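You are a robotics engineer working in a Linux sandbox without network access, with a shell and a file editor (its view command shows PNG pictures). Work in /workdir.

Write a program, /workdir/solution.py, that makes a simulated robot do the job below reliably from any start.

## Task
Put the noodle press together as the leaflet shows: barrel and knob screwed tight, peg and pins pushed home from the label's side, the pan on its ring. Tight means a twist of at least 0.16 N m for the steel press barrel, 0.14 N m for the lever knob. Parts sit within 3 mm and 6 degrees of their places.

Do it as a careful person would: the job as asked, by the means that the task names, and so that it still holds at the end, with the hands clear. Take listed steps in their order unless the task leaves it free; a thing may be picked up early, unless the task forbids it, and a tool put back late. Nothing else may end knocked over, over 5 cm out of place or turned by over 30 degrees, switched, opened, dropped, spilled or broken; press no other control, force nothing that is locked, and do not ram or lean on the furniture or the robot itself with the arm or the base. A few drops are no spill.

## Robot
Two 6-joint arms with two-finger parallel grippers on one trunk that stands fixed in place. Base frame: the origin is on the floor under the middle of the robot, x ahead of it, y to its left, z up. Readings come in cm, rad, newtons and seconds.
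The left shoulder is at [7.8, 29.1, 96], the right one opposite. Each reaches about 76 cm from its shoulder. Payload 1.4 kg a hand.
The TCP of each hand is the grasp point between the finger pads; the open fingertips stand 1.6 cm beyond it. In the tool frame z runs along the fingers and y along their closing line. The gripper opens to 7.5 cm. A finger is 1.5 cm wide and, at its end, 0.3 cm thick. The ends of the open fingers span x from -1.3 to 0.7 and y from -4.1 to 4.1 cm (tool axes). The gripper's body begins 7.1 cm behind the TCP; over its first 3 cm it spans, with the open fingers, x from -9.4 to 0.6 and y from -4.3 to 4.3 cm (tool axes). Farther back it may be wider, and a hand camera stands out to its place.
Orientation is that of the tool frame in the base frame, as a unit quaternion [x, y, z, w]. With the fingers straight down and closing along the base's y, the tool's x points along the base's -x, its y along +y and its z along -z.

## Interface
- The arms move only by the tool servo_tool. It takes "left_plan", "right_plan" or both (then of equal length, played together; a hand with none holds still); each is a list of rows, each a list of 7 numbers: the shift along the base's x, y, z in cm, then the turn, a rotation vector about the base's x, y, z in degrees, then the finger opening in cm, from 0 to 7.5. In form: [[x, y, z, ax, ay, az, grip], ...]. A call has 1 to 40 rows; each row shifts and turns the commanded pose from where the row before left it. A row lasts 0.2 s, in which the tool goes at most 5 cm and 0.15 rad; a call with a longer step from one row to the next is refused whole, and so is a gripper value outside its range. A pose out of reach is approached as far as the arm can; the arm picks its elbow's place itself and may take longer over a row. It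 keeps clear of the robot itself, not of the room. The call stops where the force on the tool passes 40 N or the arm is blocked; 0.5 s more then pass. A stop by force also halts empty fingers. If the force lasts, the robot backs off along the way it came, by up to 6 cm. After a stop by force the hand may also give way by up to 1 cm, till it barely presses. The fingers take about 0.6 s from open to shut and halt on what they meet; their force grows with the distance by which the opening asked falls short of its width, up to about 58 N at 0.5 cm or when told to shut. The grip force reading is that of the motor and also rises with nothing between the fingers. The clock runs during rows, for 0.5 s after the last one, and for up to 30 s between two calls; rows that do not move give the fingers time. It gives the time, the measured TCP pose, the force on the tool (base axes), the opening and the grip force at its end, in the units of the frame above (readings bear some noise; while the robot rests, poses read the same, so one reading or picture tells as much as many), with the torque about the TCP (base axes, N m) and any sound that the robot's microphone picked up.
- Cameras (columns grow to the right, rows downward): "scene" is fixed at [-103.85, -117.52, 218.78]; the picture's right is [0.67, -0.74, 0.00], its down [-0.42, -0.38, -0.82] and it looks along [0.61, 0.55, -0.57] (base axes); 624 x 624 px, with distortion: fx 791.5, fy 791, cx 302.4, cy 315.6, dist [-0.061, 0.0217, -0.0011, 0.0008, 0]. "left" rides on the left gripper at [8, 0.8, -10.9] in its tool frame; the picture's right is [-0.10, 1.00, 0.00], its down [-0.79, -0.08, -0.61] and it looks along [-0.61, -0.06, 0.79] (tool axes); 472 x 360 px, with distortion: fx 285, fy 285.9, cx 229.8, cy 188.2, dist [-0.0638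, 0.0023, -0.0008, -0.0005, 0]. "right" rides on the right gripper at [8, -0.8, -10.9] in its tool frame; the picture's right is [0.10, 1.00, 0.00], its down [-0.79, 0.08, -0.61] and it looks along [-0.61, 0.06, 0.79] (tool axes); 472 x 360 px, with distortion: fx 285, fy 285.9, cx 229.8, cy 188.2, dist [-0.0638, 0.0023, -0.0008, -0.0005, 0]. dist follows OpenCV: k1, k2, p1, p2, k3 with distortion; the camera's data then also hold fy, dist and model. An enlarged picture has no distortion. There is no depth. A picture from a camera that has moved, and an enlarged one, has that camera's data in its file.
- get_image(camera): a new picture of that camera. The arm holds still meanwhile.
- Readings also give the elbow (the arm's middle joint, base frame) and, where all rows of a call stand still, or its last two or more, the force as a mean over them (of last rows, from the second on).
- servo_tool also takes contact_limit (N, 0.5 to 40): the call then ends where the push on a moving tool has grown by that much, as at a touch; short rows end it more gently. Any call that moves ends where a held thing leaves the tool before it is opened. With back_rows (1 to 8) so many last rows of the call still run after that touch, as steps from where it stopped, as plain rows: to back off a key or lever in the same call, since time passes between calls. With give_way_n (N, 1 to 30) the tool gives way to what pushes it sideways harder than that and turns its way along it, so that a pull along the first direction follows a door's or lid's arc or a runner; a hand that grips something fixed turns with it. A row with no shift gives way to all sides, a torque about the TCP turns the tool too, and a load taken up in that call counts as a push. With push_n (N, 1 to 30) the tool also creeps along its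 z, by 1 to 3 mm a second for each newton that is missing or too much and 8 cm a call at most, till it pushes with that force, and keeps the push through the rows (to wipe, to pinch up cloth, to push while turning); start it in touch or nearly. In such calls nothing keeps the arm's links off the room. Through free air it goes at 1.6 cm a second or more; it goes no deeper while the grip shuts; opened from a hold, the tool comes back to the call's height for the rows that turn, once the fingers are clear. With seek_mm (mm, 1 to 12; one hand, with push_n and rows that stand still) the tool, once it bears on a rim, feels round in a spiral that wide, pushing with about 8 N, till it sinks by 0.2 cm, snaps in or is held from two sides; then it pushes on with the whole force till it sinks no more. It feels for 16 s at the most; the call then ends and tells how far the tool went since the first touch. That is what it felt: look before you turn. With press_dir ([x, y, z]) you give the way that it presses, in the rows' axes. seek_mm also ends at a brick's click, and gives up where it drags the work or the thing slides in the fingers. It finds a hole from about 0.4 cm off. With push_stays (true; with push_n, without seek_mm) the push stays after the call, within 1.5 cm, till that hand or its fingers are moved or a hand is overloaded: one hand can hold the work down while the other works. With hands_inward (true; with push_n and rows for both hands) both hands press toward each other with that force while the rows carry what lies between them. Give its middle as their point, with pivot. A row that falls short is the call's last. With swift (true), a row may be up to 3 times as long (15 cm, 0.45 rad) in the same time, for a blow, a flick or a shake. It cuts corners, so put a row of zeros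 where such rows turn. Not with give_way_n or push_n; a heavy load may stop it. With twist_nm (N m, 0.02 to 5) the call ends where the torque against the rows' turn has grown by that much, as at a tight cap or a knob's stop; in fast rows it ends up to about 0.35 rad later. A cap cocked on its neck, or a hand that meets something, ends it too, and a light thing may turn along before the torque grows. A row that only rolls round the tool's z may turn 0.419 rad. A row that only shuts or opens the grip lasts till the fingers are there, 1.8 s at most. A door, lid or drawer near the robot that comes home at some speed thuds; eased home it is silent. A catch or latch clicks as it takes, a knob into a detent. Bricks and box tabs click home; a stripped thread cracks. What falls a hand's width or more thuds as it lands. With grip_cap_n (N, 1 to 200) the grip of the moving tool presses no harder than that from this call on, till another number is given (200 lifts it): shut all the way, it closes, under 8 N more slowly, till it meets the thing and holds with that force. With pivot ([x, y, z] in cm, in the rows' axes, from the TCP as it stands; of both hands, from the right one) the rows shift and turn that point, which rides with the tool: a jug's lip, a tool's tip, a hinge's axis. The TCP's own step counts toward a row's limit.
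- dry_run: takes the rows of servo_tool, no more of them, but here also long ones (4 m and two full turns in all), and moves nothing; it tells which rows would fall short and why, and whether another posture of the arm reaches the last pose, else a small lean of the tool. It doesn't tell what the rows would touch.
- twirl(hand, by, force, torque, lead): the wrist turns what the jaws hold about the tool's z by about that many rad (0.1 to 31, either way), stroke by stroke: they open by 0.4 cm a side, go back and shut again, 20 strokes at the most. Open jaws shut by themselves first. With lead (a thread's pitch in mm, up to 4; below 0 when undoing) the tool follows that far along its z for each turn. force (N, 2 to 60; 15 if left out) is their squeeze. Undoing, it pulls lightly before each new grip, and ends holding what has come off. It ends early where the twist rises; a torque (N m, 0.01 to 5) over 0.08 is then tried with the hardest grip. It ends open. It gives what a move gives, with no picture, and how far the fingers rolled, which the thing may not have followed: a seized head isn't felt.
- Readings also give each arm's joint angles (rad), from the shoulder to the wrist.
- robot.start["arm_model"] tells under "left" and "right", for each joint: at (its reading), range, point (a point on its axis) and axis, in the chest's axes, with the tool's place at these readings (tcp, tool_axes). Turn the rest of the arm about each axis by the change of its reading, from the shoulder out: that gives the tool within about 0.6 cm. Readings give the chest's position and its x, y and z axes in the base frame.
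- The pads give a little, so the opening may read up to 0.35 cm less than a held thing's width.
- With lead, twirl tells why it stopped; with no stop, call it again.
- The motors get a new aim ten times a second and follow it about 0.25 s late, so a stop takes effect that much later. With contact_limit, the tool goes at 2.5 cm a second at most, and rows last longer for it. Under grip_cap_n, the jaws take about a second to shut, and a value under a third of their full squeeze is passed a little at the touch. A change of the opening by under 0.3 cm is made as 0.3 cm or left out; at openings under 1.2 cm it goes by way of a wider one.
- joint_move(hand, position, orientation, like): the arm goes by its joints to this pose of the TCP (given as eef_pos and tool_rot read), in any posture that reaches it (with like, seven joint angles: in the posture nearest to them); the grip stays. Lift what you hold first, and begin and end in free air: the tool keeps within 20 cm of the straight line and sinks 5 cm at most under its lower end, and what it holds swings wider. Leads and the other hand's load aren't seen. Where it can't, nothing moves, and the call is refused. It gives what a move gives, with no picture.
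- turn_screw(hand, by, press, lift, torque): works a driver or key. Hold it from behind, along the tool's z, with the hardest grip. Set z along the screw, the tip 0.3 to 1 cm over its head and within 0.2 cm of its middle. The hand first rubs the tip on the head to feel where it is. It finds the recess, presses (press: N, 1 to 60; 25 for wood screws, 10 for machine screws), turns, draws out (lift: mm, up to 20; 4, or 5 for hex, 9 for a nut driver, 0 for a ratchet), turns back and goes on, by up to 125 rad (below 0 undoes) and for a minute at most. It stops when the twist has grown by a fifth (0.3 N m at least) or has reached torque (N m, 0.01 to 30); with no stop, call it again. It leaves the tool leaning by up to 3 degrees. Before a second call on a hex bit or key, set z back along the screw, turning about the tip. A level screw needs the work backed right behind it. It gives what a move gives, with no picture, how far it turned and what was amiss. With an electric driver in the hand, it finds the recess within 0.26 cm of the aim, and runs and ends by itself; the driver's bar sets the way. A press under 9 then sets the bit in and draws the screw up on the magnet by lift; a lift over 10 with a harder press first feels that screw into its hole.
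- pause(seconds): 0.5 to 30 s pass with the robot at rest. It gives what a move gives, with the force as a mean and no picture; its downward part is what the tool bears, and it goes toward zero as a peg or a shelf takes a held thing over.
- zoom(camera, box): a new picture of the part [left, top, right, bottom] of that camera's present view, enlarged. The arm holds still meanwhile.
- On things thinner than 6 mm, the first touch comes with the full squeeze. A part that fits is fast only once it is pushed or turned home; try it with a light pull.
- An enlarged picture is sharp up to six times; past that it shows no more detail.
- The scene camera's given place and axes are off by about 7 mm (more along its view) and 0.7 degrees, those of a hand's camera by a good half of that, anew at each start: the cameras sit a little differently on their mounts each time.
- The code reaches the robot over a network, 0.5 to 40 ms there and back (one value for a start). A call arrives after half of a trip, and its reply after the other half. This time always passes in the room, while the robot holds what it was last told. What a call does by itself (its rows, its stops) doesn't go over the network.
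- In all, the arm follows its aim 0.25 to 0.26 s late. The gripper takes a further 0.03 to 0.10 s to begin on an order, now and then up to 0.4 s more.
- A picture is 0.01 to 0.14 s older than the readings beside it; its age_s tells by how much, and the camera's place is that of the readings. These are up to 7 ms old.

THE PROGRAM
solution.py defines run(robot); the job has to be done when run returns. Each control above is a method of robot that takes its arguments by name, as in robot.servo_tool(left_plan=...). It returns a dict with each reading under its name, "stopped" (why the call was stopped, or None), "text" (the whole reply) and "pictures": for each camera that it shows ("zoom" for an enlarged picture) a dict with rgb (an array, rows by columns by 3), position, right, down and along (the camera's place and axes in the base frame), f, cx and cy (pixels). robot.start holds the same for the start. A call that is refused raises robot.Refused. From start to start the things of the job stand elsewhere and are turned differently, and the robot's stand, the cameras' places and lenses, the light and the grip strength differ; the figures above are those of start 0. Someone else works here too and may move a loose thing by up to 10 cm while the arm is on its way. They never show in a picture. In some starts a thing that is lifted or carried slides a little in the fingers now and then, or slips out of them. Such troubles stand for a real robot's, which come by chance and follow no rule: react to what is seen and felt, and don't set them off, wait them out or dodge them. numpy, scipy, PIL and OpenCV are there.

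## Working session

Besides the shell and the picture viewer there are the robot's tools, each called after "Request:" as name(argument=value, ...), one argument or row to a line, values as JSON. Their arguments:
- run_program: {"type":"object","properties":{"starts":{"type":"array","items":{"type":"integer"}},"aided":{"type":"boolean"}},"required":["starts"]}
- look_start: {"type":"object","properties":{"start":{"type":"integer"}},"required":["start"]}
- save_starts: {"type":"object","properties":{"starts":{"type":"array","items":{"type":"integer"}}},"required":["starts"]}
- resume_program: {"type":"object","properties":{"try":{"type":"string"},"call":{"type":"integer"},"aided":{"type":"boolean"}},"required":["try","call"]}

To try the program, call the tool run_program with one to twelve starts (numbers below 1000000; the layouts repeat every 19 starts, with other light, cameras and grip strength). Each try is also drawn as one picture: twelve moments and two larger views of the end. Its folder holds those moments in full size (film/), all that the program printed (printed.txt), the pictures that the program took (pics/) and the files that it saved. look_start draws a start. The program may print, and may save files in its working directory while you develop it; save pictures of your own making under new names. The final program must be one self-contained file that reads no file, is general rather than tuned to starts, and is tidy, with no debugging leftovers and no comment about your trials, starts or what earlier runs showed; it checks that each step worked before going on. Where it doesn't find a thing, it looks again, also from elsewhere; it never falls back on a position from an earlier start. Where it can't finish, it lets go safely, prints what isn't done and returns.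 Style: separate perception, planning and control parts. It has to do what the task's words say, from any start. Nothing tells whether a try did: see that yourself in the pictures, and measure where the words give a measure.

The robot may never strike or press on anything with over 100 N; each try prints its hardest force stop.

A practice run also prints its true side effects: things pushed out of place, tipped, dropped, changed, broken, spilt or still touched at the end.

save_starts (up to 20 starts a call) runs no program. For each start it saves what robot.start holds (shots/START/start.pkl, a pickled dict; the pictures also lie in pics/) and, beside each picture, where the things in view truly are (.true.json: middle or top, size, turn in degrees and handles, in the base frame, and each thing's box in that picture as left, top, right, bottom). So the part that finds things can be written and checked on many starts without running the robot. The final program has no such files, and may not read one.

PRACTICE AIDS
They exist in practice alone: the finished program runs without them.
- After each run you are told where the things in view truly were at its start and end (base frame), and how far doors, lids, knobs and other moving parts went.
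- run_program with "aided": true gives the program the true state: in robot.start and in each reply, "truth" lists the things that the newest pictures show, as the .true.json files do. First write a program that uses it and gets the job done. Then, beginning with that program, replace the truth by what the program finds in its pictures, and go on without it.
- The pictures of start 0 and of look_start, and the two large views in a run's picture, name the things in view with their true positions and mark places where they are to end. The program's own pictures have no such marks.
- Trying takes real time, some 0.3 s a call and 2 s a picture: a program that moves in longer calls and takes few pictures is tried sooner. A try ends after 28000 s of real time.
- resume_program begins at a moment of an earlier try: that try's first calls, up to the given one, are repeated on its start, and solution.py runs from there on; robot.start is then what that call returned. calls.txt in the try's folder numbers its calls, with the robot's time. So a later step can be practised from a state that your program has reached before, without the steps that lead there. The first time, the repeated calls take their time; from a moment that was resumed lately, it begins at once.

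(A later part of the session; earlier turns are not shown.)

```bash
cd /workdir && sed -n 1,420p src/g_job.py
```

```text
# ======================================================================================
# The job
# ======================================================================================

WEIGHTS = {"die": 2.2, "barrel": 2.2, "pan": 1.5, "upright": 0.6, "lever": 0.6, "plunger": 0.5}
TIGHT = 0.38
GRIPPED = ("peg", "pin", "plunger")
# Ever firmer stirs on a rim: the push and the sway (N), and how near to its line (cm) the tip has to be.
STIRS = ((0.7, 1.2, 0.35), (4.0, 1.2, 0.13), (2.5, 2.8, 0.3), (7.0, 3.2, 0.15))
PLAY = {"upright": spread6(0.03, (0.6, 0.6, 0.5)), "plunger": spread6(0.04, (0.3, 0.3, 2.5)),
        "lever": spread6((0.15, 0.06, 0.04), (0.5, 0.2, 0.4))}
SEATED_SPREAD = {"peg": spread6((0.05, 0.8, 0.05), 0.5), "pin": spread6((0.08, 0.8, 0.08), 0.8),
                 "pan": spread6((0.3, 0.3, 0.02), (0.1, 0.1, 3))}


def say(*words):
    print(*words)


class Job:
    def __init__(self, robot):
        self.rig, self.room = Rig(robot), Room()
        self.arms = self.rig.arms
        self.planner = Planner(self.room, self.arms)
        self.done, self.sights, self.focus, self.fast = [], [], None, False

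    # ---- moving about

    def go(self, arm, q):
        other = self.rig.other(arm)
        if not arm.held and arm.width > arm.grip + 1:
            self.rig.set_grip(arm, arm.grip)
        try:
            corners = self.planner.path(arm, q, other.joints())
        except Stuck:
            if np.abs(other.joints() - PARKED).max() < 0.1:
                raise
            self.park(other)
            corners = self.planner.path(arm, q, other.joints())
        self.rig.travel(arm, corners)

    def park(self, arm):
        if np.abs(arm.joints() - PARKED).max() > 0.1:
            self.rig.travel(arm, self.planner.path(arm, PARKED, self.rig.other(arm).joints()))

    def rise(self, arm):
        """Bring the hand above all that may stand on the bench, by the way that it has most room on."""
        tool, lid = arm.tool(), Space(arm, [(UNSEEN, np.eye(4), 0.0)], None, arm.width)
        if lid.gaps(arm.joints()) > 1.0:
            return
        known = self.planner.space(arm, arm.width, other=self.rig.other(arm).joints(), load=True, unseen=False)
        q = arm.joints() + self.planner.random.normal(size=(3000, 6)) * (0.15, 0.4, 0.4, 0.5, 0.3, 0.3)
        q = q[known.room(q) > 0.1]
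        q = q[np.minimum(lid.gaps(q), known.gaps(q)) > 1.5]
        costs = norm((arm.calibration.forward(q) - tool)[:, :2, 3]) + 4 * norm(q - arm.joints())
        for goal in q[np.argsort(costs)[:40]]:
            gaps = known.gaps(straight(arm.joints(), goal))
            if gaps.min() > min(gaps[0] - 0.1, FREE):
                return self.rig.travel(arm, [arm.joints(), goal])
        self.rig.travel(arm, find_path(known, arm.joints(), q[costs.argmin()] if len(q) else PARKED))

    def begin_way(self, arm, way):
        """Go to the first pose of a way, with the other arm clear of all of it."""
        other, q = self.rig.other(arm), arm.calibration.inverse(way)
        if np.isnan(q).any():
            raise Stuck("out of the %s arm's reach" % arm.hand)
        space = self.planner.space(arm, 7.5, self.room.bodies, other.joints(), load=True)
        if space.gaps(q, bench=False).min() < 2.0:
            self.park(other)
        self.go(arm, q[0])

    # ---- looking

    def survey(self, count, area=REACH_AREA):
        """Pictures of an area of the bench, taken from above all that may stand on it."""
        pictures = []
        for arm in self.arms.values():
            points = area[SIDE[arm.hand] * (area[:, 1] - 14) > -10 - 20 * (len(area) < 500)]
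            if len(points) and not arm.held:
                self.park(self.rig.other(arm))
                arm.grip = 0.0
                for q in self.planner.survey(arm, at_height(points[::len(points) // 250 + 1], BENCH), count):
                    self.go(arm, q)
                    pictures.append(self.rig.picture(arm.hand))
        return pictures

    def study_stand(self, pose, count=6):
        """Pictures of the stand from many postures of each arm."""
        pictures = []
        for arm in list(self.arms.values())[::-1]:
            self.park(self.rig.other(arm))
            shun = []
            for along in np.resize([-5.0, 0.0, 5.0], count):
                self.go(arm, self.planner.view(arm, apply(pose, [(along, 0, 10)]), (22, 45), shun[-2:], lowest=25, roam=True))
                pictures.append(self.rig.picture(arm.hand))
                shun.append(pictures[-1].pose()[:3, 2])
        return pictures

    def study_part(self, body):
        """Pictures and close-ups of a part from up to three sides, to tell how it lies."""
        arm = min(self.arms.values(), key=lambda a: norm(arm_base(a.hand) - body.middle()) + 100 * bool(a.held))
        pictures, near = [], 14 + body.shape.radius
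        with contextlib.suppress(Stuck):
            while len(pictures) < 6:
                shun = [p.pose()[:3, 2] for p in pictures[::2]]
                self.go(arm, self.planner.view(arm, body.middle()[None], (near, near + 22), shun, [body], lowest=30))
                pictures.append(self.rig.picture(arm.hand))
                pictures.append(self.rig.close_up(pictures[-1], body.middle(), 12 + 2 * body.shape.radius))
        return pictures

    def take_stock(self):
        """Calibrate the arms on the stand, then find the bench and all things on it."""
        room = self.room
        for _ in range(3):
            overview = self.survey(9)
            guesses = rough_stands(overview)
            if not guesses:
                continue
            closer = self.study_stand(guesses[0])
            stand, agreement = calibrate(closer, rough_stands(closer) + guesses)
            say("calibrated", agreement)
            if agreement.min() > 0.4 and agreement.mean() > 0.58:
                break
        else:
            raise Stuck("the stand can't be made out")
        if any(m.count > 100 and m.quality < 0.3 for m in adjust(closer + overview, [stand])):
            say("survey anew")
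            overview = self.survey(9)
        pictures = closer + overview
        room.stand, room.bodies = stand, [stand]
        room.map_bench(Finder(pictures, [stand]).bench())
        room.seek(pictures, upset=False)
        adjust(pictures, room.bodies)

    def search(self):
        """Look for missing things: first around their last places, then all over the bench."""
        room = self.room
        for count in (3, 4, 9, 9):
            if not room.missing or room.stand is None:
                return
            say("search", room.missing, count)
            for arm in self.arms.values():
                self.rise(arm)
            area = REACH_AREA
            if room.last_seen and count < 9:
                area = area[norm(area[:, None] - np.array(room.last_seen)[:, :2]).min(1) < 5 * count]
            pictures = self.survey(count, area)
            room.check(pictures)
            for body in room.seek(pictures, upset=True):
                if body.kind not in FIXTURES:
                    closer = self.study_part(body)
                    room.lose(body)
                    room.seek(closer + pictures, upset=True)
            say("found", [(b.kind, place_of(b.pose()), b.pose()[2, 2].round(2)) for b in room.bodies[-2:]])
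        if "stand" in room.missing:
            raise Stuck("can't find the stand")
        say("GIVEN UP", room.missing)
        room.missing, room.last_seen = [], []

    def refind(self, body, pictures, spread=0.6, angle=4.0):
        """Fit a thing on the bench anew; tells how far it was off, in cm."""
        before, fits = body.pose(), []
        for widen in (1, 2.5, 4):
            stand_on_bench(body, before, on_top(spread * widen, angle * widen, lean=0.5))
            quality, count = fit(pictures, [body], self.room.bodies)[body]
            say("refind", body.kind, round(quality, 2), count, body.error.value[[0, 1, 2, 5]])
            fits.append((quality * (count > 25) - 0.025 * (widen - 1), body.pose()))
            if fits[-1][0] > 0.6:
                break
        quality, pose = max(fits, key=lambda f: f[0])
        off = norm(apply(pose, body.shape.skin) - apply(before, body.shape.skin)).max()
        is_there = off < 2.5 and quality > (0.42 if body.kind in DRIVEN else 0.5) - 0.02 * self.planner.unrest
        stand_on_bench(body, pose if is_there else before, on_top(spread, angle))
        if not is_there:
            self.room.lose(body)
        self.room.check(pictures)
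        if self.room.missing:
            raise Stuck("the %s is not where it was" % self.room.missing[0])
        return off

    # ---- taking and putting down

    def close_on(self, transfer):
        """From before a thing, go in and shut the fingers on it."""
        arm, body = transfer.arm, transfer.body
        tool, before = body.pose() @ transfer.grasp, arm.grip
        self.rig.glide(arm, backed(tool, 2.5))
        self.rig.glide(arm, tool, pace=0.8)
        self.rig.settle(arm, tool, within=0.16, angle=2.0, along=0.13, tries=3)
        self.rig.set_grip(arm, 0.0)
        say("grip", body.kind, arm.hand, arm.width, pose_error(arm.tool(), tool))
        if not max(transfer.width - 0.55, 0.3 * transfer.width) < arm.width < transfer.width + 0.3:
            self.rig.set_grip(arm, before)
            self.rig.glide(arm, backed(tool, 5.0))
            raise Stuck("missed the " + body.kind)

    def grip(self, transfer):
        arm, body = transfer.arm, transfer.body
        arm.grip, needed = opening(transfer.width), min(self.planner.clearance(transfer) - 0.3, 0.4)
        self.begin_way(arm, bench_ways(body.pose() @ transfer.grasp)[:3])
        if self.refind(body, [self.rig.picture(arm.hand)]) > 1.5 or not self.planner.clearance(transfer) > needed:
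            raise Stuck("the %s has moved" % body.kind)
        try:
            self.close_on(transfer)
        except Stuck:
            self.room.lose(body)
            raise

    def take_up(self, transfer):
        arm, body = transfer.arm, transfer.body
        off = untwist(inv(arm.tool()) @ body.pose() @ transfer.grasp) * ALONG_PADS
        body.put(twist(off), HELD_SPREAD, inv(transfer.grasp), arm)
        arm.held, arm.weight, arm.held_width = body, WEIGHTS.get(body.kind, 0.2), transfer.width

    def pick(self, transfer):
        self.grip(transfer)
        self.take_up(transfer)
        self.rig.glide(transfer.arm, moved(transfer.arm.tool(), 3.5 * Z), pace=0.9)

    def check_hold(self, arm, pictures):
        """See how the part sits in the fingers; tells how far it has slid, in cm."""
        body = arm.held
        before = body.local()
        quality = fit_held(pictures, body, self.room.bodies)
        slid = norm(apply(body.local(), body.shape.skin) - apply(before, body.shape.skin)).max()
        say("hold" if slid < 0.7 else "SLID", body.kind, quality, slid, untwist(body.local() @ inv(before)), "down", -arm.tool()[2, :3])
        return slid

    def let_go(self, arm, room=2.2, back=5.5):
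        arm.held = None
        self.rig.relax(arm)
        self.rig.set_grip(arm, min(arm.width + room, 7.5))
        self.rig.glide(arm, backed(arm.tool(), back))

    def put_down(self, arm, spot):
        body = arm.held
        self.begin_way(arm, bench_ways(spot @ inv(body.local()))[::-1])
        self.check_hold(arm, [self.rig.picture(arm.hand)])
        tool, foot = spot @ inv(body.local()), apply(body.local(), np.zeros(3))
        self.rig.glide(arm, moved(tool, 0.6 * Z))
        self.rig.settle(arm, moved(tool, 0.6 * Z), foot, within=0.4, angle=0.8, along=0.2, tries=3)
        self.rig.glide(arm, moved(arm.tool(), (tool[2, 3] - arm.tool()[2, 3] - 0.25) * Z), pace=0.3, free=False)
        stand_on_bench(body, moved(spot, np.r_[(arm.tool() - tool)[:2, 3], 0]), on_top(0.3, 3))
        self.let_go(arm)
        self.refind(body, [self.rig.picture(arm.hand)])

    def put_away(self, arm):
        body = arm.held
        for rest in rest_poses(body.kind):
            transfer = self.planner.relay(body, rest, self.next_step(body), place_of(self.room.stand.pose())[None])
            if transfer:
                return self.put_down(arm, transfer.spot)
        raise Stuck("no place for the " + body.kind)

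    def hand_over(self, give, take):
        """Right an upset part by passing it from one hand to the other."""
        giver, taker, body = give.arm, take.arm, give.body
        self.pick(give)
        self.park(taker)
        self.go(giver, giver.calibration.inverse(give.spot @ give.grasp))
        self.check_hold(giver, [self.rig.picture(giver.hand)])
        taker.grip = opening(take.width)
        self.go(taker, taker.calibration.inverse(backed(body.pose() @ take.grasp, 5.5)))
        if self.check_hold(giver, [self.rig.picture(hand) for hand in HANDS]) < 1.2:
            self.close_on(take)
            self.take_up(take)
            self.let_go(giver, 1.2)
        holder = body.carrier
        self.park(self.rig.other(holder))
        self.put_away(holder)

    def next_step(self, body):
        return next(s for s in STEPS if s.kind == body.kind and s.name not in self.room.seated)

    def pull_nearer(self, body, arm, way, touch):
        arm.grip = 0.0
        self.begin_way(arm, way)
        before = body.middle()
        if self.refind(body, [self.rig.picture(arm.hand)]) > 1.5:
            raise Stuck("the %s has moved" % body.kind)
        way = moved(way, body.middle() - before)
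        pull = (way[3] - way[1])[:3, 3]
        self.rig.glide(arm, moved(way[1], 0.6 * Z), pace=0.8)
        self.rig.settle(arm, moved(way[1], 0.6 * Z), touch, within=0.25, angle=3.0, along=0.3, tries=3)
        for tool, force in ((way[1], -3.5 * Z), (way[3], -3.5 * Z + 1.5 * unit(pull))):
            self.rig.press({arm: (self.rig.line(arm, [moved(tool, -0.2 * Z)], 0.6), arm.wrench(force, touch))})
            say("pull", body.kind, arm.hand, pose_error(tool, arm.tool(), touch)[:3], arm.force)
        stand_on_bench(body, moved(body.pose(), pull), on_top(1.0, 10))
        self.rig.relax(arm)
        self.rig.glide(arm, moved(arm.tool(), 4 * Z))
        self.refind(body, [self.rig.picture(arm.hand)], 1.0, 10)

    def relay(self, body, keep_out, waiting=()):
        """Put a part elsewhere on the bench, upright if it can be; else move one that hems it in, or pull it nearer."""
        rests = rest_poses(body.kind)[:1] + halfway_poses(body.kind, body.pose())
        for leeway in (0.0, 0.35, 0.7):
            for rest in rests:
                transfer = self.planner.relay(body, rest, self.next_step(body), keep_out, waiting, leeway)
                if transfer:
                    say("relay", body.kind, transfer.arm.hand, place_of(transfer.spot), transfer.cost, leeway)
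                    self.pick(transfer)
                    return self.put_down(transfer.arm, transfer.spot)
                transfers = rest is rests[0] and body.is_upset() and self.planner.handover(body, leeway)
                if transfers:
                    say("handover", body.kind, transfers[0].arm.hand, transfers[0].spot[:3, 3], [t.grasp[:3, 2:].T.ravel() for t in transfers])
                    return self.hand_over(*transfers)
            if leeway == 0.35:
                blockers = [b for b in self.planner.blockers(body) if b not in waiting]
                if blockers:
                    return self.relay(blockers[0], keep_out, (*waiting, body))
                slide = self.planner.slide(body)
                if slide:
                    return self.pull_nearer(body, *slide)
        raise Stuck("no way to take the " + body.kind)

    # ---- moving the stand

    def drag(self, transfer, places):
        """Slide the stand by its post, stretch by stretch, with a look after each."""
        arm, stand = transfer.arm, self.room.stand
        self.grip(transfer)
        grasp = inv(stand.pose()) @ arm.tool()
        for stretch in np.array_split(places[1:], len(places) // 7 + 1) + [places[-1:]]:
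            try:
                path = self.rig.line(arm, bench_poses(stretch) @ grasp, pace=1.5)
                tools = arm.calibration.forward(np.vstack([arm.joints(), path]))
                self.rig.press({arm: (path, sliding_wrenches(tools @ inv(grasp), tools[:, :3, 3])[1:])})
            except Stuck:
                break
            finally:
                stand_on_bench(stand, on_bench(*place_of(arm.tool() @ inv(grasp))), on_top(0.7, 4, lean=1.0))
            quality, _ = fit([self.rig.picture(arm.hand)], [stand], self.room.bodies)[stand]
            say("drag lag", pose_error(arm.tool(), tools[-1]), arm.width, quality, stand.error.value)
            place = place_of(stand.pose())
            stand_on_bench(stand, on_bench(*place), on_top(0.7, 4))
            grasp = inv(stand.pose()) @ arm.tool()
            if (quality < 0.35 or norm((place - stretch[-1])[:2]) + 15 * abs(wrap(place[2] - stretch[-1][2])) > 4
                    or norm(grasp[:3, 3] - transfer.grasp[:3, 3]) > 0.9 or arm.width > transfer.width + 0.35):
                break
        self.let_go(arm)
        self.refind(stand, [self.rig.picture(arm.hand)])

    def place_stand(self):
        for _ in range(20):
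            if self.planner.stand_is_placed():
                return
            places, blocking = self.planner.stand_route()
            blocking = blocking or self.planner.shadowed()
            say("route", places[0], len(places), [b.kind for b in blocking])
            if blocking:
                self.relay(blocking[0], places)
            else:
                self.drag(*self.planner.strokes(places, first_only=True)[0])

    # ---- putting a part into the press

    def fetch(self, step):
        """Take up a step's part in a grasp that serves at the press, from a better place if need be."""
        self.place_stand()
        for leeway in (0.0, 0.0, 0.5, 0.5, 0.5):
            bodies = [b for b in self.room.loose() if b.kind == step.kind]
            if not bodies:
                self.room.missing.append(step.kind)
                raise Stuck("can't find the " + step.kind)
            transfers = [t for t in (self.planner.direct(b, step, leeway) for b in bodies) if t]
            if transfers:
                transfer = min(transfers, key=lambda t: t.cost)
                say("fetch", step.name, transfer.arm.hand, transfer.cost, transfer.grasp[:3, 2], "eye", round(np.arccos(-unit(apply(transfer.grasp, EYE))[1]) / DEG))
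                self.pick(transfer)
                return transfer.arm
            self.relay(bodies[self.planner.random.integers(len(bodies))], place_of(self.room.stand.pose())[None])
        raise Stuck("no grasp of the %s reaches the press" % step.kind)

    def inward(self, step):
        return self.room.stand.pose()[:3, :3] @ step.inward

    def guidance(self, step):
        """How far the parts that guide a step stand off their places, where its part meets them."""
        tip = apply(step.way[1], step.tip)
        guides = [self.room.seated[name] for name in step.guides]
        offset = sum((apply(b.pivot @ twist(b.error.value) @ inv(b.pivot), tip) - tip for b in guides), np.zeros(3))
        return offset / max(len(guides), 1)

    def way(self, arm, step):
        """The tool's poses on its part's way into the press, and the part's tip on the tool."""
        held = arm.held.local()
        return self.room.stand.pose() @ moved(step.way, self.guidance(step)) @ inv(held), apply(held, step.tip)

    def shortfall(self, arm, step):
        way, tip = self.way(arm, step)
        return pose_error(arm.tool(), way[-1], tip)[:3] @ self.inward(step)

    def watch(self, arm, step, point=None):
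        """Bring the other hand's camera to where it sees the part meet the press, or a point of the press, from a new side."""
        other, inward = self.rig.other(arm), self.inward(step)
        way = self.way(arm, step)[0] if arm.held else np.array([arm.tool()] * 2)
        self.focus = apply(self.room.stand.pose(), apply(step.way[1], step.tip) if point is None else point)
        points = self.focus - np.outer([-0.2, 1.5, 4.0] if arm.held and step.kind in DRIVEN else [-0.1, 0.7, 1.7], inward)
        eyes = [(way[1] @ arm.camera)[:3, 3]] + [p.pose()[:3, 3] for p in self.sights if p.camera == other.hand][:1]
        other.grip = 0.0
        self.go(other, self.planner.view(other, points, (16, 40), [unit(self.focus - eye) for eye in eyes] + [0.6 * inward],
                                         [self.room.seated.get(step.name)], arm.calibration.inverse(way),
                                         lowest=30 if step.kind == "pin" else 12))

    def look(self, *arms):
        """Add a picture and a close-up from each of these hands to the sights that still hold."""
        wide = [self.rig.picture(arm.hand) for arm in arms]
        earlier = [p for p in self.sights if not any(p.stance is arm.stance for arm in arms)]
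        self.sights = wide + [self.rig.close_up(p, self.focus) for p in wide] + earlier[-4:]

    def measure(self, arm, step, body, spread):
        """Fit the press, the parts that guide a step, and its own part to the sights, all as one arm reads its pose."""
        stand, slacks = self.room.stand, [p.stance.slack for p in self.sights if p.camera != arm.hand]
        for slack in slacks:
            slack.spread = spread6(0.25, 0.4)
        stand_on_bench(stand, on_bench(*place_of(stand.pose())), spread6((0.4, 0.4, 0.2), (0.3, 0.3, 1.5)))
        body.loosen(spread)
        guides = [self.room.seated[name] for name in step.guides]
```

```bash
cd /workdir && sed -n 420,831p src/g_job.py
```

```text
        guides = [self.room.seated[name] for name in step.guides]
        found = fit_jointly(self.sights, [stand, *guides, body], self.room.bodies, slacks)
        say("measure", [(round(q, 2), n) for q, n in found.values()], "stand", stand.error.value, "part", body.error.value,
            "slack", slacks[0].value, "guides", self.guidance(step))
        if max(quality * (count > 25) for quality, count in (found[b] for b in [stand, *guides])) < 0.4:
            self.room.lose(stand)
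            raise Stuck("the stand is not where it was")
        return found[body][0]

    def line_up(self, arm, step):
        """Bring the held part to wait before its place, in that of its like turns which suits the arm best."""
        stand, body, other = self.room.stand, arm.held, self.rig.other(arm)
        for _ in range(3):
            costs = self.planner.seat_costs(arm, step, body, inv(body.local())[None], np.array([arm.held_width]),
                                            stand.pose(), leeway=0.7 if step.kind in DRIVEN else 0.5)[0]
            say("line up", step.name, costs.min())
            if np.isinf(costs.min()):
                break
            body.rest = body.rest @ inv(SYMMETRY[step.kind][costs.argmin()])
            self.begin_way(arm, stand.pose() @ step.route @ inv(body.local()))
            self.sights = []
            self.watch(arm, step.stages[0])
            self.look(arm, other)
            slid = self.check_hold(arm, self.sights)
            if step.kind in SCREWED and body.local()[2, 2] > -np.cos(6 * DEG):
                break
            if slid < 1.2:
                self.measure(arm, step.stages[0], body, HELD_SPREAD)
                return
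        self.put_away(arm)
        raise Stuck("the %s sits badly in the fingers" % body.kind)

    def approach(self, arm, step, aside=np.zeros(3)):
        """One joint alone moves the tip along a sure line, as friction locks the others.

        Gives the pose to hover at, that joint's step for each cm inward, and the line's direction."""
        way, tip = self.way(arm, step)
        q = arm.calibration.inverse(moved(way[1], aside + (step.hover + 0.1) * self.inward(step)))
        if np.isnan(q).any():
            raise Stuck("out of the %s arm's reach" % arm.hand)
        slopes = jacobian(arm.hand, q, tip)[:3, :3].T
        joint = np.abs(unit(slopes) @ self.inward(step)).argmax()
        lead = np.eye(6)[joint] / (slopes[joint] @ self.inward(step))
        return arm.calibration.forward(q - (step.hover + 0.1) * lead), lead, unit(slopes[joint])

    def aim(self, arm, step, aside):
        """Bring the held part to hover right before its place, till a new look changes little."""
        for looks in range(5):
            if looks:
                self.look(arm, self.rig.other(arm))
                self.measure(arm, step, arm.held, 0.5 * HELD_SPREAD)
            (target, _, line), tip = self.approach(arm, step, aside), self.way(arm, step)[1]
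            miss = pose_error(arm.tool(), target, tip)
            if norm(pose_error(arm.tool(), target)[:3]) > 0.7:
                self.rig.glide(arm, target, pace=0.6)
            self.rig.settle(arm, target, tip, 0.3, 1.3, axis=line, along=0.5, spin=step.spin, tries=3)
            left = self.rig.settle(arm, target, tip, step.aim, 2.0, axis=line, along=0.3, spin=step.spin, tries=12)
            if looks and left < 2 and norm(np.cross(miss[:3], line)) < 0.2 and norm(miss[3:]) < 3 * DEG:
                break
        miss = pose_error(arm.tool(), target, tip)
        say("miss", in_stand(self, miss[:3] - line * (miss[:3] @ line)), in_stand(self, miss[3:]) / DEG, "line", in_stand(self, line), looks, left)

    def off_line(self, arm, step):
        """The shift that would bring the part's tip onto its way, in the directions in which that is narrow."""
        (way, tip), axes = self.way(arm, step), self.room.stand.pose()[:3, :3]
        return axes @ (step.narrow * (pose_error(arm.tool(), way[2], tip)[:3] @ axes))

    def touch(self, arm, step, wanted):
        """Advance the part till it is no more than wanted short of its seat, or stays on the rim."""
        lead, short, lag = self.approach(arm, step)[1], self.shortfall(arm, step), 0.0
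        first = max(short - step.depth - 0.25, 0.1)
        self.rig.follow({arm: arm.joints() + np.outer([0.5, 1.0], first * lead)}, free=False)
        for _ in range(12):
            before, short = short, self.shortfall(arm, step)
            lag = (lag + 0.2 - (before - short)) * (before - short < 0.15)
            say("feel", round(step.depth - short, 2), round(lag, 2), in_stand(self, pose_error(self.way(arm, step)[0][-1], arm.tool(), self.way(arm, step)[1])[:3]))
            if short < wanted or lag > (0.3 if short < step.depth + 0.2 else 0.7):
                break
            self.rig.nudge(arm, 0.2 * lead)

    def stir(self, arm, step, push, sway):
        """Sway the part's tip on the rim, and lean it toward its line while it is pushed inward; forces in N."""
        inward, tip, off = self.inward(step), self.way(arm, step)[1], self.off_line(arm, step)
        across, wrenches = np.cross(inward, self.room.stand.pose()[:3, 0]), []
        for i in range(20):
            side = sway * turn(inward, 0.7 * abs(i - 9))[:3, :3] @ across + off / max(norm(off), 0.15)
            wiggle = arm.wrench(side, tip) + np.r_[0, 0, 0, 0.33 * np.sin(1.1 * i) * inward] * (step.kind not in DRIVEN)
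            wrenches.append(min((19 - i) / 3, 1) * wiggle + arm.wrench(push * inward, tip))
        self.rig.press({arm: (np.tile(arm.joints(), (20, 1)), np.array(wrenches))})
        say("stirred", round(step.depth - self.shortfall(arm, step), 2), in_stand(self, pose_error(self.way(arm, step)[0][-1], arm.tool(), tip)[:3]))

    def feel_in(self, arm, step):
        """Bring the part's tip to the rim and, with a stir if need be, past it; tells whether it has passed."""
        wanted = max(step.depth - 0.45, 0.1)
        self.touch(arm, step, wanted)
        if step.kind in SCREWED:
            return norm(self.off_line(arm, step)) < 0.5
        for push, sway, reach in STIRS[:step.stirs]:
            if self.shortfall(arm, step) > wanted and norm(self.off_line(arm, step)) < reach:
                self.stir(arm, step, push, sway)
        if step.kind not in DRIVEN:
            return self.shortfall(arm, step) < max(wanted, 0.35) and norm(self.off_line(arm, step)) < 0.6
        self.sights = []
        self.look(arm, self.rig.other(arm))
        self.measure(arm, step, arm.held, 0.3 * HELD_SPREAD)
        say("seen", round(step.depth - self.shortfall(arm, step), 2), in_stand(self, -self.off_line(arm, step)))
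        return self.shortfall(arm, step) < step.depth - 0.25 and norm(self.off_line(arm, step)) < 0.25

    def push_in(self, arm, step):
        """Advance a part that has passed the rim with as much force as it takes; tells whether it is home."""
        (*_, goal), tip = self.way(arm, step)
        inward, force, sliding, short = self.inward(step), 0.0, 0.0, self.shortfall(arm, step)
        berth = self.room.stand.pose()[:3, :3] @ step.berth
        for _ in range(24):
            before, aim = short, max(short - 1.2, -0.25)
            target = moved(goal, berth * (aim > 0.3) - aim * inward)
            self.rig.press({arm: (self.rig.line(arm, [target], 0.4), arm.wrench(force * inward, tip))})
            short = self.shortfall(arm, step)
            say("push", round(force, 1), "at", in_stand(self, pose_error(goal, arm.tool(), tip)[:3]), in_stand(self, pose_error(goal, arm.tool())[3:]) / DEG, "F", in_stand(self, arm.force))
            sliding = force if before - short > 0.3 else sliding
            most = sliding + step.firm if short < 0.2 else 24.0 if short < step.depth - 0.7 else 10.0
            if before - short < 0.1 and force >= most or short < (-0.45 if step.firm else 0.3):
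                break
            force = np.clip(force + min(5 * (short - aim - 0.15), 4) + 4 * (short < 0.2), 0, max(most, force))
        for force in (2.0, 3.5, 5.0) if berth.any() and short < 0.35 else ():
            self.rig.press({arm: (self.rig.line(arm, [goal], 0.4), arm.wrench(-force * unit(berth), tip))})
            say("snug", in_stand(self, pose_error(goal, arm.tool(), tip)[:3]))
            if pose_error(goal, arm.tool(), tip)[:3] @ unit(berth) < 0.05:
                break
        return short < 0.35 and (short > -0.45 or not step.firm)

    def back_up(self, arm, step):
        """Bring the other hand's fingertips to the far face of the press; gives its pose and their point."""
        other, stand, inward = self.rig.other(arm), self.room.stand, self.inward(step)
        tool, touch = self.planner.backing(other, step, arm.calibration.inverse(self.way(arm, step)[0][1:]))
        other.grip = BACKINGS[step.name][1]
        self.go(other, other.calibration.inverse(moved(tool, 4.0 * inward)))
        self.rig.glide(other, moved(tool, 1.5 * inward), pace=0.8)
        other.stance.slack.spread = spread6(0.3, 0.4)
        seen = fit([self.rig.picture(other.hand)], [stand, *self.room.seated.values()], self.room.bodies, [other.stance.slack], fixed=True)
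        say("backer", [(round(q, 2), n) for q, n in seen.values()], other.stance.slack.value, (inv(stand.pose()) @ tool)[:3, :3].T.ravel())
        tool = tool @ inv(twist(other.stance.slack.value))
        self.rig.glide(other, moved(tool, 0.3 * inward), pace=0.5)
        self.rig.settle(other, moved(tool, 0.2 * inward), touch, within=0.25, angle=2.0, axis=inward, along=0.15, tries=3)
        return tool, touch

    def drive(self, arm, step):
        """Push a peg or pin in while the other hand pushes back; tells whether it is seen to be home."""
        (*_, goal), tip = self.way(arm, step)
        other, inward, short = self.rig.other(arm), self.inward(step), self.shortfall(arm, step)
        tool, touch = self.back_up(arm, step)
        force, balance, sliding = 0.0, 0.0, 0.0
        try:
            for _ in range(60):
                before, target = short, moved(goal, -max(short - 0.5, -0.3) * inward)
                self.rig.press({arm: (self.rig.line(arm, [target], 0.3), arm.wrench(force * inward, tip)),
                                other: (other.joints()[None], other.wrench(-max(force + balance, 0) * inward, touch))})
                miss = pose_error(arm.tool(), goal, tip)[:3]
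                yielded = pose_error(tool, other.tool(), touch)[:3] @ inward
                short = miss @ inward + max(yielded, 0) * (force > 3)
                say("drive", force, balance, "at", in_stand(self, -miss), in_stand(self, pose_error(goal, arm.tool())[3:]) / DEG, "F", in_stand(self, arm.force),
                    "back", in_stand(self, pose_error(tool, other.tool(), touch)[:3]), "F", in_stand(self, other.force))
                balance = np.clip(balance + 4 * (yielded - np.clip(yielded, -0.35, 0.15)) * (force > 0), -3, 5)
                stalled = before - short < 0.2
                if stalled and force >= (max(sliding + 6, 12) if short < 0.25 else 28):
                    break
                if norm(np.cross(miss, inward)) > 0.8 or yielded > 1.2:
                    break
                force, sliding = force + 2.0 * stalled, force if short > 0.5 else sliding
        finally:
            self.rig.relax(arm, other)
            self.rig.glide(other, moved(other.tool(), 4.0 * inward), free=False)
        self.look_anew(arm, step, step.seat[:3, 3] - 0.3 * step.inward)
        return self.shortfall(arm, step) < 0.17

    def is_caught(self, arm, clear):
        """Whether the held part withstands being led to either side at a height where it would be clear of its thread."""
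        places, along = [], self.room.stand.pose()[:3, 0]
        self.rig.relax(arm)
        tool = arm.tool()
        lift = max(clear - tool[2, 3], 0) * Z
        for offset in (lift, lift + 0.9 * along, lift - 0.9 * along, lift, 0.3 * lift):
            self.rig.glide(arm, moved(tool, offset), pace=0.5, free=False)
            places.append(arm.tool()[:3, 3] @ along)
            say("shove", in_stand(self, (arm.tool() - tool)[:3, 3]))
        say("caught?", places[1] - places[2])
        return places[1] - places[2] < 0.9

    def screw(self, arm, step):
        """Turn the part on stroke by stroke till it withstands the tightening torque; tells whether the thread took.

        The torque swings the lever through its play, so the last grip closes across the press and draws it back."""
        body, goal, stand = arm.held, self.way(arm, step)[0][-1], self.room.stand.pose()
        seat, grasp, down = goal @ body.local(), inv(body.local()), np.r_[-3 * Z, 0, 0, 0]
        self.park(self.rig.other(arm))
        back, on = self.planner.roll_range(arm, goal, arm.held_width + 1.6, [body])
        crosswise = max(np.linspace(back, max(on - 0.5, back), 20),
                        key=lambda angle: abs((seat @ turn(Z, -angle) @ grasp)[:3, 1] @ stand[:3, 1]))
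        say("range", back, on, crosswise)

        def rolled():
            return wrap(yaw_of(goal) - yaw_of(arm.tool()) - (back + on) / 2) + (back + on) / 2

        def arc(start, end, pace, height):
            angles = np.linspace(start, end, int(abs(end - start) / pace) + 2)
            return arm.calibration.inverse(np.array([moved(seat @ turn(Z, -a) @ grasp, height * Z) for a in angles]))

        def stroke(angles, **stops):
            """Turn on through some angles; tells whether the torque has come."""
            height = max((arm.tool() - goal)[2, 3], 0)
            for start, end in zip(angles, angles[1:]):
                self.rig.press({arm: (arc(start, end, 0.05, height)[1:], down)}, **stops)
                say('stroke at', pose_error(goal, arm.tool())[:3], 'roll %.3f' % rolled(), 'F', arm.force, 'T', arm.torque, 'w', arm.width)
                if norm((arm.tool() - goal)[:2, 3]) > 1.0:
                    raise Stuck("the fingers walk off")
                if arm.torque[2] > TIGHT:
                    return True
            return False

        def resists():
            """Turn on as far as the wrist goes; where the robot stops for torque, try again slowly."""
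            for _ in range(8):
                if rolled() > on - 0.15 or stroke(rolled() + 0.04 * np.arange(4)):
                    break
                if arm.torque[2] < 0.6 * TIGHT:
                    with contextlib.suppress(Halted):
                        stroke(np.linspace(rolled(), on, 2 + int((on - rolled()) / 1.9)), twist_nm=0.2)
            return arm.torque[2] > TIGHT or rolled() < on - 0.15

        def regrip(angle):
            self.rig.relax(arm)
            self.rig.set_grip(arm, arm.held_width + 1.6)
            self.rig.follow({arm: arc(rolled(), angle, 0.12, 0.3)}, free=False)
            self.rig.set_aim(arm, arm.aim)
            self.rig.set_grip(arm, 0.0)
            if not arm.holds():
                raise Stuck("the %s has left the fingers" % body.kind)

        arm.weight = 0.0
        for count in range(int(60 / max(on - back, 1.0))):
            tightens = resists()
            sunk = (arm.tool() - goal)[2, 3] < (-0.3 if self.fast else 0.15)
            if not count and (sunk or not self.is_caught(arm, min(goal[2, 3] + step.depth, arm.tool()[2, 3] + 0.45) + 0.1)):
                return False
            self.fast = True
            if tightens:
                regrip(crosswise)
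                if stroke(rolled() + 0.035 * np.arange(8)):
                    self.rig.relax(arm)
                    centred = moved(seat @ turn(Z, -rolled()) @ grasp, -stand[:3, :3] @ self.guidance(step))
                    say("to centre", in_stand(self, pose_error(centred, arm.tool())[:3]))
                    self.rig.settle(arm, centred, within=0.08, angle=3.0, along=1.0, spin=20.0, tries=5)
                    say("centred", in_stand(self, pose_error(centred, arm.tool())[:3]), arm.torque)
                    return True
            regrip(back)
        raise Stuck("the %s does not tighten" % body.kind)

    def look_anew(self, arm, step, point=None):
        """After a touch, measure the held part afresh and from a new side."""
        self.watch(arm, step, point)
        self.sights = []
        self.look(arm, self.rig.other(arm))
        if point is None and self.check_hold(arm, self.sights) > 1.2:
            raise Stuck("the %s has shifted in the fingers" % step.kind)
        self.measure(arm, step, arm.held, HELD_SPREAD)

    def enter(self, arm, step):
        """Take the held part through one stage of its way, with new aims as long as it stays on the rim."""
        finish = self.screw if step.kind in SCREWED else self.drive if step.kind in DRIVEN else self.push_in
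        for attempt in range(8):
            inward = self.inward(step)
            if not self.fast:
                self.aim(arm, step, np.cross(inward, self.planner.random.normal(size=3)) * 0.015 * attempt)
            passed = self.fast or self.feel_in(arm, step)
            home = passed and finish(arm, step)
            say("inserted", step.name, passed, home, "short by", self.shortfall(arm, step))
            self.fast = passed and step.kind in GRIPPED and self.shortfall(arm, step) < step.depth - 1.2
            if home or self.fast and attempt > 1 and self.shortfall(arm, step) < 1.2:
                return
            if not self.fast:
                self.rig.relax(arm)
                out = step.depth + step.hover + 0.2 - self.shortfall(arm, step)
                self.rig.glide(arm, moved(arm.tool(), -out * inward), pace=0.4, free=False)
                if step.kind in SCREWED:
                    self.line_up(arm, step)
                else:
                    self.look_anew(arm, step)
        raise Stuck("the %s does not go in" % step.name)

    def set_on(self, arm, step):
        """Lower a part that only rests on its place, with a look at each height; one that is down is just slid."""
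        is_down = norm(pose_error(arm.tool(), self.way(arm, step)[0][-1])[:3]) < 1.5
        for height in (0.0,) if is_down else (0.7, 0.2, 0.0):
            (*_, goal), tip = self.way(arm, step)
            self.rig.glide(arm, moved(goal, height * Z), pace=0.6, free=height > 0)
            self.rig.settle(arm, moved(goal, height * Z), tip, within=0.06 + 0.2 * height, angle=1.3, along=0.2)
            say("set on", height, in_stand(self, pose_error(goal, arm.tool(), tip)[:3]))
            if height:
                self.look(arm, self.rig.other(arm))
                self.measure(arm, step, arm.held, 0.5 * HELD_SPREAD)

    def insert(self, arm, step):
        """Take the held part to its seat and let go. On trouble, draw it out again unless it is fast."""
        try:
            if len(step.stages) > 1 and self.shortfall(arm, step.stages[0]) > 0.3:
                self.enter(arm, step.stages[0])
                self.watch(arm, step)
            (self.set_on if step.kind == "pan" else self.enter)(arm, step)
        except (Stuck, self.rig.robot.Refused):
            self.rig.relax(*self.arms.values())
            if arm.held is None:
                raise
            if arm.holds() and not self.fast and (step.kind not in GRIPPED or self.shortfall(arm, step) > step.depth - 1.5):
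                self.rig.glide(arm, *self.room.stand.pose() @ step.route[1::-1] @ inv(arm.held.local()), free=False)
            else:
                self.release(arm, step)
            raise
        self.release(arm, step)

    def release(self, arm, step):
        short = np.clip(self.shortfall(arm, step), 0, step.depth) * (step.kind not in SCREWED)
        arm.held.put(moved(step.seat, -short * step.inward), spread6(0.3, 3), carrier=self.room.stand)
        self.room.seated[step.name] = arm.held
        self.let_go(arm, step.opening, 4.0)

    def inspect(self, arm, step):
        """Look at a part in the press, if need be from several sides; gives how far it is off its seat, in cm."""
        body, looks, self.sights = self.room.seated[step.name], [], []
        believed = body.local()
        for attempt in range(3):
            if attempt or step.kind in SCREWED + DRIVEN + ("pan",):
                self.watch(arm, step, apply(believed, np.zeros(3) if step.kind in DRIVEN else body.shape.middle))
            body.put(believed, SEATED_SPREAD.get(step.kind, spread6(0.3, 3)), carrier=self.room.stand)
            self.look(*[self.rig.other(arm)] if attempt else self.arms.values())
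            quality = self.measure(arm, step, body, body.error.spread * (1 + (attempt and not looks)))
            turned = untwist(inv(step.seat) @ body.local())[3:] * (1, step.kind not in DRIVEN, step.kind not in SCREWED)
            middle = apply(body.local(), step.middle) - apply(step.seat, step.middle)
            say("inspect", step.name, quality, middle, turned / DEG)
            if quality > 0.35:
                looks.append((max(norm(middle), norm(turned) / (18 * DEG)), body.local()))
                if looks[-1][0] < step.tolerance or len(looks) == 2:
                    break
        if not looks:
            del self.room.seated[step.name]
            self.room.lose(body)
            raise Stuck("the %s is not in the press" % step.name)
        off, pose = min(looks, key=lambda look: look[0])
        body.put(pose, spread6(0.1, 1), carrier=self.room.stand)
        return off

    def retake(self, step):
        """Grip a part again that is in the press."""
        body = self.room.seated[step.name]
        transfer = self.planner.mending(body, step)
        arm = transfer.arm
        arm.grip = transfer.width + step.opening
        self.begin_way(arm, backed(body.pose() @ transfer.grasp, 4.0)[None])
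        self.watch(arm, step, apply(body.local(), body.shape.middle))
        self.inspect(arm, step)
        self.close_on(transfer)
        self.take_up(transfer)
        del self.room.seated[step.name]
        return arm

    def install(self, step):
        """One try at a step; a part that is left off its seat is taken again on the next."""
        mending = step.name in self.room.seated
        if mending:
            arm = self.retake(step)
        else:
            arm = next((a for a in self.arms.values() if a.held), None)
            if arm and (arm.held.kind != step.kind or self.planner.unrest % 1.5 == 1):
                arm = self.put_away(arm)
            arm = arm or self.fetch(step)
            self.line_up(arm, step)
        self.fast = mending and (step.kind in GRIPPED and self.shortfall(arm, step) < step.depth - 0.7 or step.kind in SCREWED)
        self.insert(arm, step)
        if self.inspect(arm, step) > step.tolerance + 0.1 * mending * self.planner.unrest:
            raise Stuck("the %s is off its seat" % step.name)
        self.room.seated[step.name].put(step.seat, PLAY.get(step.kind, spread6(0.04, 0.3)), carrier=self.room.stand)
        self.done.append(step)

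    # ---- the whole job

    def recover(self):
        """Press on nothing any more, and notice what has left the fingers."""
        self.rig.relax(*self.arms.values())
        for arm in self.arms.values():
            if arm.held and not arm.holds():
                self.room.lose(arm.held)
                arm.held = None

    def persist(self, action, *arguments, tries=10):
        """Try something again and again, less choosy each time, and find what has gone missing in between."""
        for attempt in range(tries):
            self.planner.unrest = 0.5 * attempt
            try:
                if attempt:
                    self.recover()
                self.search()
                return action(*arguments)
            except (Stuck, self.rig.robot.Refused) as trouble:
                say("TROUBLE", trouble)
                if attempt == tries - 1:
                    raise

    def stand_back(self):
        """Put down what is still held, and take both hands away from the work."""
        for arm in self.arms.values():
            for action in (lambda: arm.held and self.put_away(arm), lambda: self.park(arm)):
                with contextlib.suppress(Stuck, self.rig.robot.Refused):
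                    self.persist(action, tries=3)
```

```bash
cd /workdir && cat dev/exp1.py; echo ------; cat dev/exp2.py; echo ------; cat dev/fakejob.py; echo -----; cat dev/hooks.py; echo ----; cat dev/build.py; cat dev/fakeall.sh
```

```text
def run(robot):
    robot=Spy(robot); job=None
    try:
        if robot.start['time']>0: job=auto_restore(robot); upgrade(job)
        else:
            job=Job(robot); job.persist(job.take_stock)
            say([(b.kind,place_of(b.pose()).round(2)) for b in job.room.bodies],job.room.missing)
            checkpoint(job,'cal')
        if not job.room.seated: job.persist(job.place_stand); checkpoint(job,'stand')
        for step in STEPS[len(job.done):]: job.persist(job.install,step); checkpoint(job,step.name)
    except Exception as e: say(traceback.format_exc()); print(repr(e))
    try:
        if len(job.done)==12: last_look(job)
        job.stand_back()
    except Exception as e: say(traceback.format_exc()); print(repr(e))
    print('END',DEV['calls'],len(job.done))
def last_look(job):
    arm=job.arms['left']; job.park(job.arms['right']); arm.grip=0.0
    job.go(arm,job.planner.view(arm,apply(job.room.stand.pose(),[(2,-4,12),(4,-5,4),(15,0,22)]),(42,55),[job.room.stand.pose()[:3,0],Z],lowest=15)); snap(job,'end',['left'])
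def upgrade(job):
    if not hasattr(job,'done'): job.done=[s for s in STEPS if s.name in job.room.seated]
    job.planner.unrest=0.0
    if not hasattr(job,'sights'):
        job.sights,job.focus,job.fast=[],None,False
    for a in job.arms.values():
        if not hasattr(a,'doubt'): a.doubt=2.0; a.bias=np.zeros(6)
------
def run(robot):
    robot=Spy(robot); job=auto_restore(robot); job.planner.unrest=0.0
    try:
        for step in STEPS[len(job.done):][:1]: job.persist(job.install,step,tries=2); checkpoint(job,step.name)
    except Exception as e: say(traceback.format_exc()); print(repr(e))
    print('END',DEV['calls'],len(job.done))
------
import sys,time
exec(open('/workdir/dev/off.py').read()); exec(open('/workdir/dev/fake.py').read())
LOG=[]
def say(*w):
    if w[0] in('relay','handover','pull','fetch','TROUBLE','line up'): LOG.append(w)
def fit_held(p,b,bs): return .9
Room.check=lambda s,p:None
def checkpoint(*a): pass
Job.screw=lambda s,arm,step:s.rig.glide(arm,s.way(arm,step)[0][-1]) or True
def _in(s,arm,step,firm=0):
    if step.kind in DRIVEN: s.back_up(arm,step)
    s.rig.glide(arm,s.way(arm,step)[0][-1])
    if step.kind in DRIVEN: o=s.rig.other(arm); s.rig.glide(o,moved(o.tool(),4*s.room.stand.pose()[:3,:3]@step.inward))
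    return True
Job.push_in=Job.drive=_in
class Pic:
    def __init__(s): pass
for s in map(int,sys.argv[1:]):
    robot,job=fake_job(s%19); LOG.clear(); t0=time.time(); rng=np.random.default_rng(s)
    for a in job.arms.values(): a.calibration.offsets.value=rng.normal(size=6).clip(-2,2)*np.array([.6,.6,.7,2.1,1.5,1.8])*DEG
    job.rig.note(robot.reply())
    try:
        for step in STEPS:
            job.persist(job.install,step,tries=3)
            if os.environ.get('MEND'): job.persist(job.install,step,tries=3)
        job.stand_back()
        res='OK'
    except Exception as e: res='FAIL %s %r'%(step.name,e)+('' if isinstance(e,Stuck) else traceback.format_exc())
    if res!='OK':
        job.rig.robot=None; del job.rig.picture,job.close_on,job.let_go; job.planner.known_grasps={}; _P(open('/tmp/fail_%d.pkl'%s,'wb')).dump((0,job))
    print(s,res,'%.0fs'%(time.time()-t0),'calls',robot.calls,'sim %.0f'%robot.time,' '.join('%s%s%s'%(w[1][:4],'!' if w[-1] else '','?' if w[-2]>25 else '') if w[0]=='relay' else 'PULL-'+w[1] if w[0]=='pull' else '[%s]'%w[1] if w[0]=='TROUBLE' else ('|' if w[1][-3:] not in('pin','peg') else '|%.1f/%d'%(w[4][1],w[-1])) if w[0]=='fetch' else '' for w in LOG).replace('  ',' '),flush=True)
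-----
# ---- dev hooks
import pickle, time, json, traceback, os
np.set_printoptions(precision=2, suppress=True, linewidth=200)
exec(open('/workdir/dev/truth.py').read())
DEV=dict(n=0,calls=0,t0=time.time(),truth={})
def say(*w):
    with open(DEV.get('log','log.txt'),'a') as f: print('[%d]'%DEV['calls'],*[(round(x,2) if isinstance(x,float) else x) for x in w],file=f)
def draw(pic,bodies,im=None,col=(0,255,255),k=1,others=None):
    im=cv2.resize(pic.rgb,None,fx=k,fy=k,interpolation=cv2.INTER_CUBIC) if im is None else im
    for b in bodies:
        v=pic.view_of(b); P,n=outline(pic,b.shape,v,[o for o in (others or bodies) if o is not b],300)
        for u in pic.project(apply(v,P)): cv2.circle(im,tuple(np.round(((u+.5)*k-.5)*16).astype(int)),8,col,-1,cv2.LINE_AA,4)
    return im
_fit=fit
def sheet(pictures,targets,bodies):
    ims=[cv2.resize(draw(p,targets,others=bodies),(472,360)) for p in pictures[:4]]
    if len(ims)==3: ims.append(0*ims[0])
    return np.hstack(ims) if len(ims)<3 else np.vstack([np.hstack(ims[:2]),np.hstack(ims[2:])])
def fit(pictures,targets,bodies,*a,**k):
    r=_fit(pictures,targets,bodies,*a,**k)
    if not pictures or __import__('sys')._getframe(1).f_code.co_name in('find','fit_held','fit_jointly'): return r
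    cv2.imwrite('fit_%04d_%s.jpg'%(DEV['calls'],targets[-1].kind),sheet(pictures,targets,bodies)[...,::-1],[1,90])
    return r
_joint=fit_jointly
def fit_jointly(pictures,targets,bodies,also):
    r=_joint(pictures,targets,bodies,also)
    if pictures and DEV.get('log')!='/dev/stdout': cv2.imwrite('fit_%04d_%s.jpg'%(DEV['calls'],targets[-1].kind),sheet(pictures,targets,bodies)[...,::-1],[1,90])
    return r
class Spy:
    def __init__(s,robot): s._r=robot; s.start=robot.start; s.Refused=robot.Refused
    def __getattr__(s,name):
        f=getattr(s._r,name)
        def g(**k):
            DEV['calls']+=1; r=f(**k); DEV['last']=r; DEV['time']=r.get('time',DEV.get('time',0))
            snd=[l for l in r['text'].split('\n') if any(w in l.lower() for w in('sound','heard','microph','reach'))]
            if snd or r.get('stopped'): say('!!',snd,r.get('stopped'))
            return r
        return g
def truth_room(job,things,noise=1.0):
    rng=np.random.default_rng(0); room=job.room; room.bodies.clear(); room.missing=[]
    for t in things:
        if t['name'] not in KIND: continue
        b=Body(KIND[t['name']],np.eye(4),np.ones(6)); stand_on_bench(b,moved(true_pose(t),noise*np.r_[rng.normal(size=2)*.2,0]),on_top(.3,2)); room.bodies.append(b)
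        if b.kind=='stand': room.stand=b
    g=np.array([(x,y) for x in np.arange(10,90,1.5) for y in np.arange(-60,90,1.5)]); ins=(g[:,0]>21)&(g[:,0]<73)&(g[:,1]>-42)&(g[:,1]<72)
    room.bench,room.off_bench=g[ins],g[~ins]
class _P(pickle.Pickler):
    def persistent_id(s,o):
        if isinstance(o,Spy): return 'robot'
        if isinstance(o,type) and o.__name__ in globals() and globals()[o.__name__] is o and o.__module__==Job.__module__: return 'class:'+o.__name__
        for k,v in SHAPES.items():
            if o is v: return 'shape:'+k
    def reducer_override(s,o):
        if type(o).__module__==Job.__module__ and not isinstance(o,type): return object.__new__,(type(o),),({**o.__dict__,'_tones':None,'_paints':None} if isinstance(o,Picture) else o.__dict__)
        return NotImplemented
def checkpoint(job,name):
    job.planner.known_grasps={}
    with open('ck_%s.pkl'%name.replace(' ','_'),'wb') as f: _P(f).dump((DEV['calls'],job))
    say('CHECKPOINT',name,'real %.0f s'%(time.time()-DEV['t0']))
def restore(robot,path):
    class U(pickle.Unpickler):
        def persistent_load(s,p): return robot if p=='robot' else globals()[p[6:]] if p[0]=='c' else SHAPES[p[6:]]
    DEV['calls'],job=U(open(path,'rb')).load(); return job
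def snap(job,name,cams=('left','right')):
    ims=[job.rig.picture(c) for c in cams]
    cv2.imwrite('snap_%04d_%s.jpg'%(DEV['calls'],name.replace(' ','_')),np.hstack([p.rgb for p in ims])[...,::-1],[1,92])
def in_stand(job,v): return job.room.stand.pose()[:3,:3].T@v
def log_push(job,arm,goal,inward,depths,tip=np.zeros(3)):
    for d in depths:
        job.rig.glide(arm,moved(goal,d*inward),pace=0.4,free=False)
        e=pose_error(goal,arm.tool(),tip); say('aim %+.1f'%d,'at',in_stand(job,e[:3]),'deg',in_stand(job,e[3:])/DEG,'F',in_stand(job,arm.force),'w',arm.width)

_play=Rig.play
def _logged(s,aims,*a,**k):
    pre={m:(m.aim.copy(),m.read.copy(),m.bias.copy(),m.friction.copy()) for m in aims}
    try: return _play(s,aims,*a,**k)
    finally:
        with open('moves.pkl','ab') as f:
            for m,(a0,r0,b,fr) in pre.items(): pickle.dump(dict(call=DEV['calls'],hand=m.hand,who=[x.name for x in traceback.extract_stack()[-5:-1]],aim0=a0,read0=r0,aims=np.array(aims[m]),read=m.read.copy(),bias=b,friction=fr,pressing=m.pressing.copy(),held=m.held and m.held.kind,force=m.force,torque=m.torque,width=m.width),f)
Rig.play=_logged

def auto_restore(robot):
    """the newest checkpoint whose arms stand as robot.start has them"""
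    for f in sorted(glob.glob('/workdir/runs/*/ck_*.pkl'),reverse=True):
        if f.split('/')[3]<'017': break
        try: job=restore(robot,f)
        except Exception: continue
        if all(norm(job.arms[h].tool_read[:3,3]-robot.start[h+'_eef_pos'])<0.06 for h in HANDS): say('resumed',f); DEV['last']=robot.start; return job
    raise RuntimeError('no checkpoint')

def truth_log(job,kinds,cam='scene'):
    job.rig.robot.get_image(camera=cam); T=DEV['last'].get('truth') or []
    T=T['things'] if isinstance(T,dict) else T
    st=[t for t in T if KIND.get(t['name'])=='stand']
    if not st: return say('truth: no stand',[t['name'] for t in T])
    S=true_pose(st[0]); out=[]
    for t in T:
        if KIND.get(t['name']) in kinds:
            P=inv(S)@true_pose(t)
            if norm(P[:2,3])<25: out+=[KIND[t['name']],P[:3,3],'yaw %.0f tilt %s'%(yaw_of(P)/DEG,t.get('tilt'))]
    say('TRUTH stand',st[0]['centre'],st[0]['yaw'],st[0].get('tilt'),*out)
----
"""python3 dev/build.py [dev files...] : concatenates src (+ dev extras) into solution.py"""
import glob,sys
src=''.join(open(f).read() for f in sorted(glob.glob('/workdir/src/*.py')))
for f in sys.argv[1:]: src+='\n\n'+(open(f).read() if f.endswith('.py') else f)
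open('/workdir/solution.py','w').write(src); compile(src,'solution.py','exec'); print(len(src.split('\n')),'lines')
cd /workdir; python3 dev/fakejob.py 0 1 2 3 4 5 6 7 8 > /tmp/fa.txt 2>&1 & timeout 570 python3 dev/fakejob.py 9 10 11 12 13 14 15 16 17 18 > /tmp/fb.txt 2>&1; wait; cat /tmp/fa.txt /tmp/fb.txt | tr -s ' ' | cut -c1-220
```

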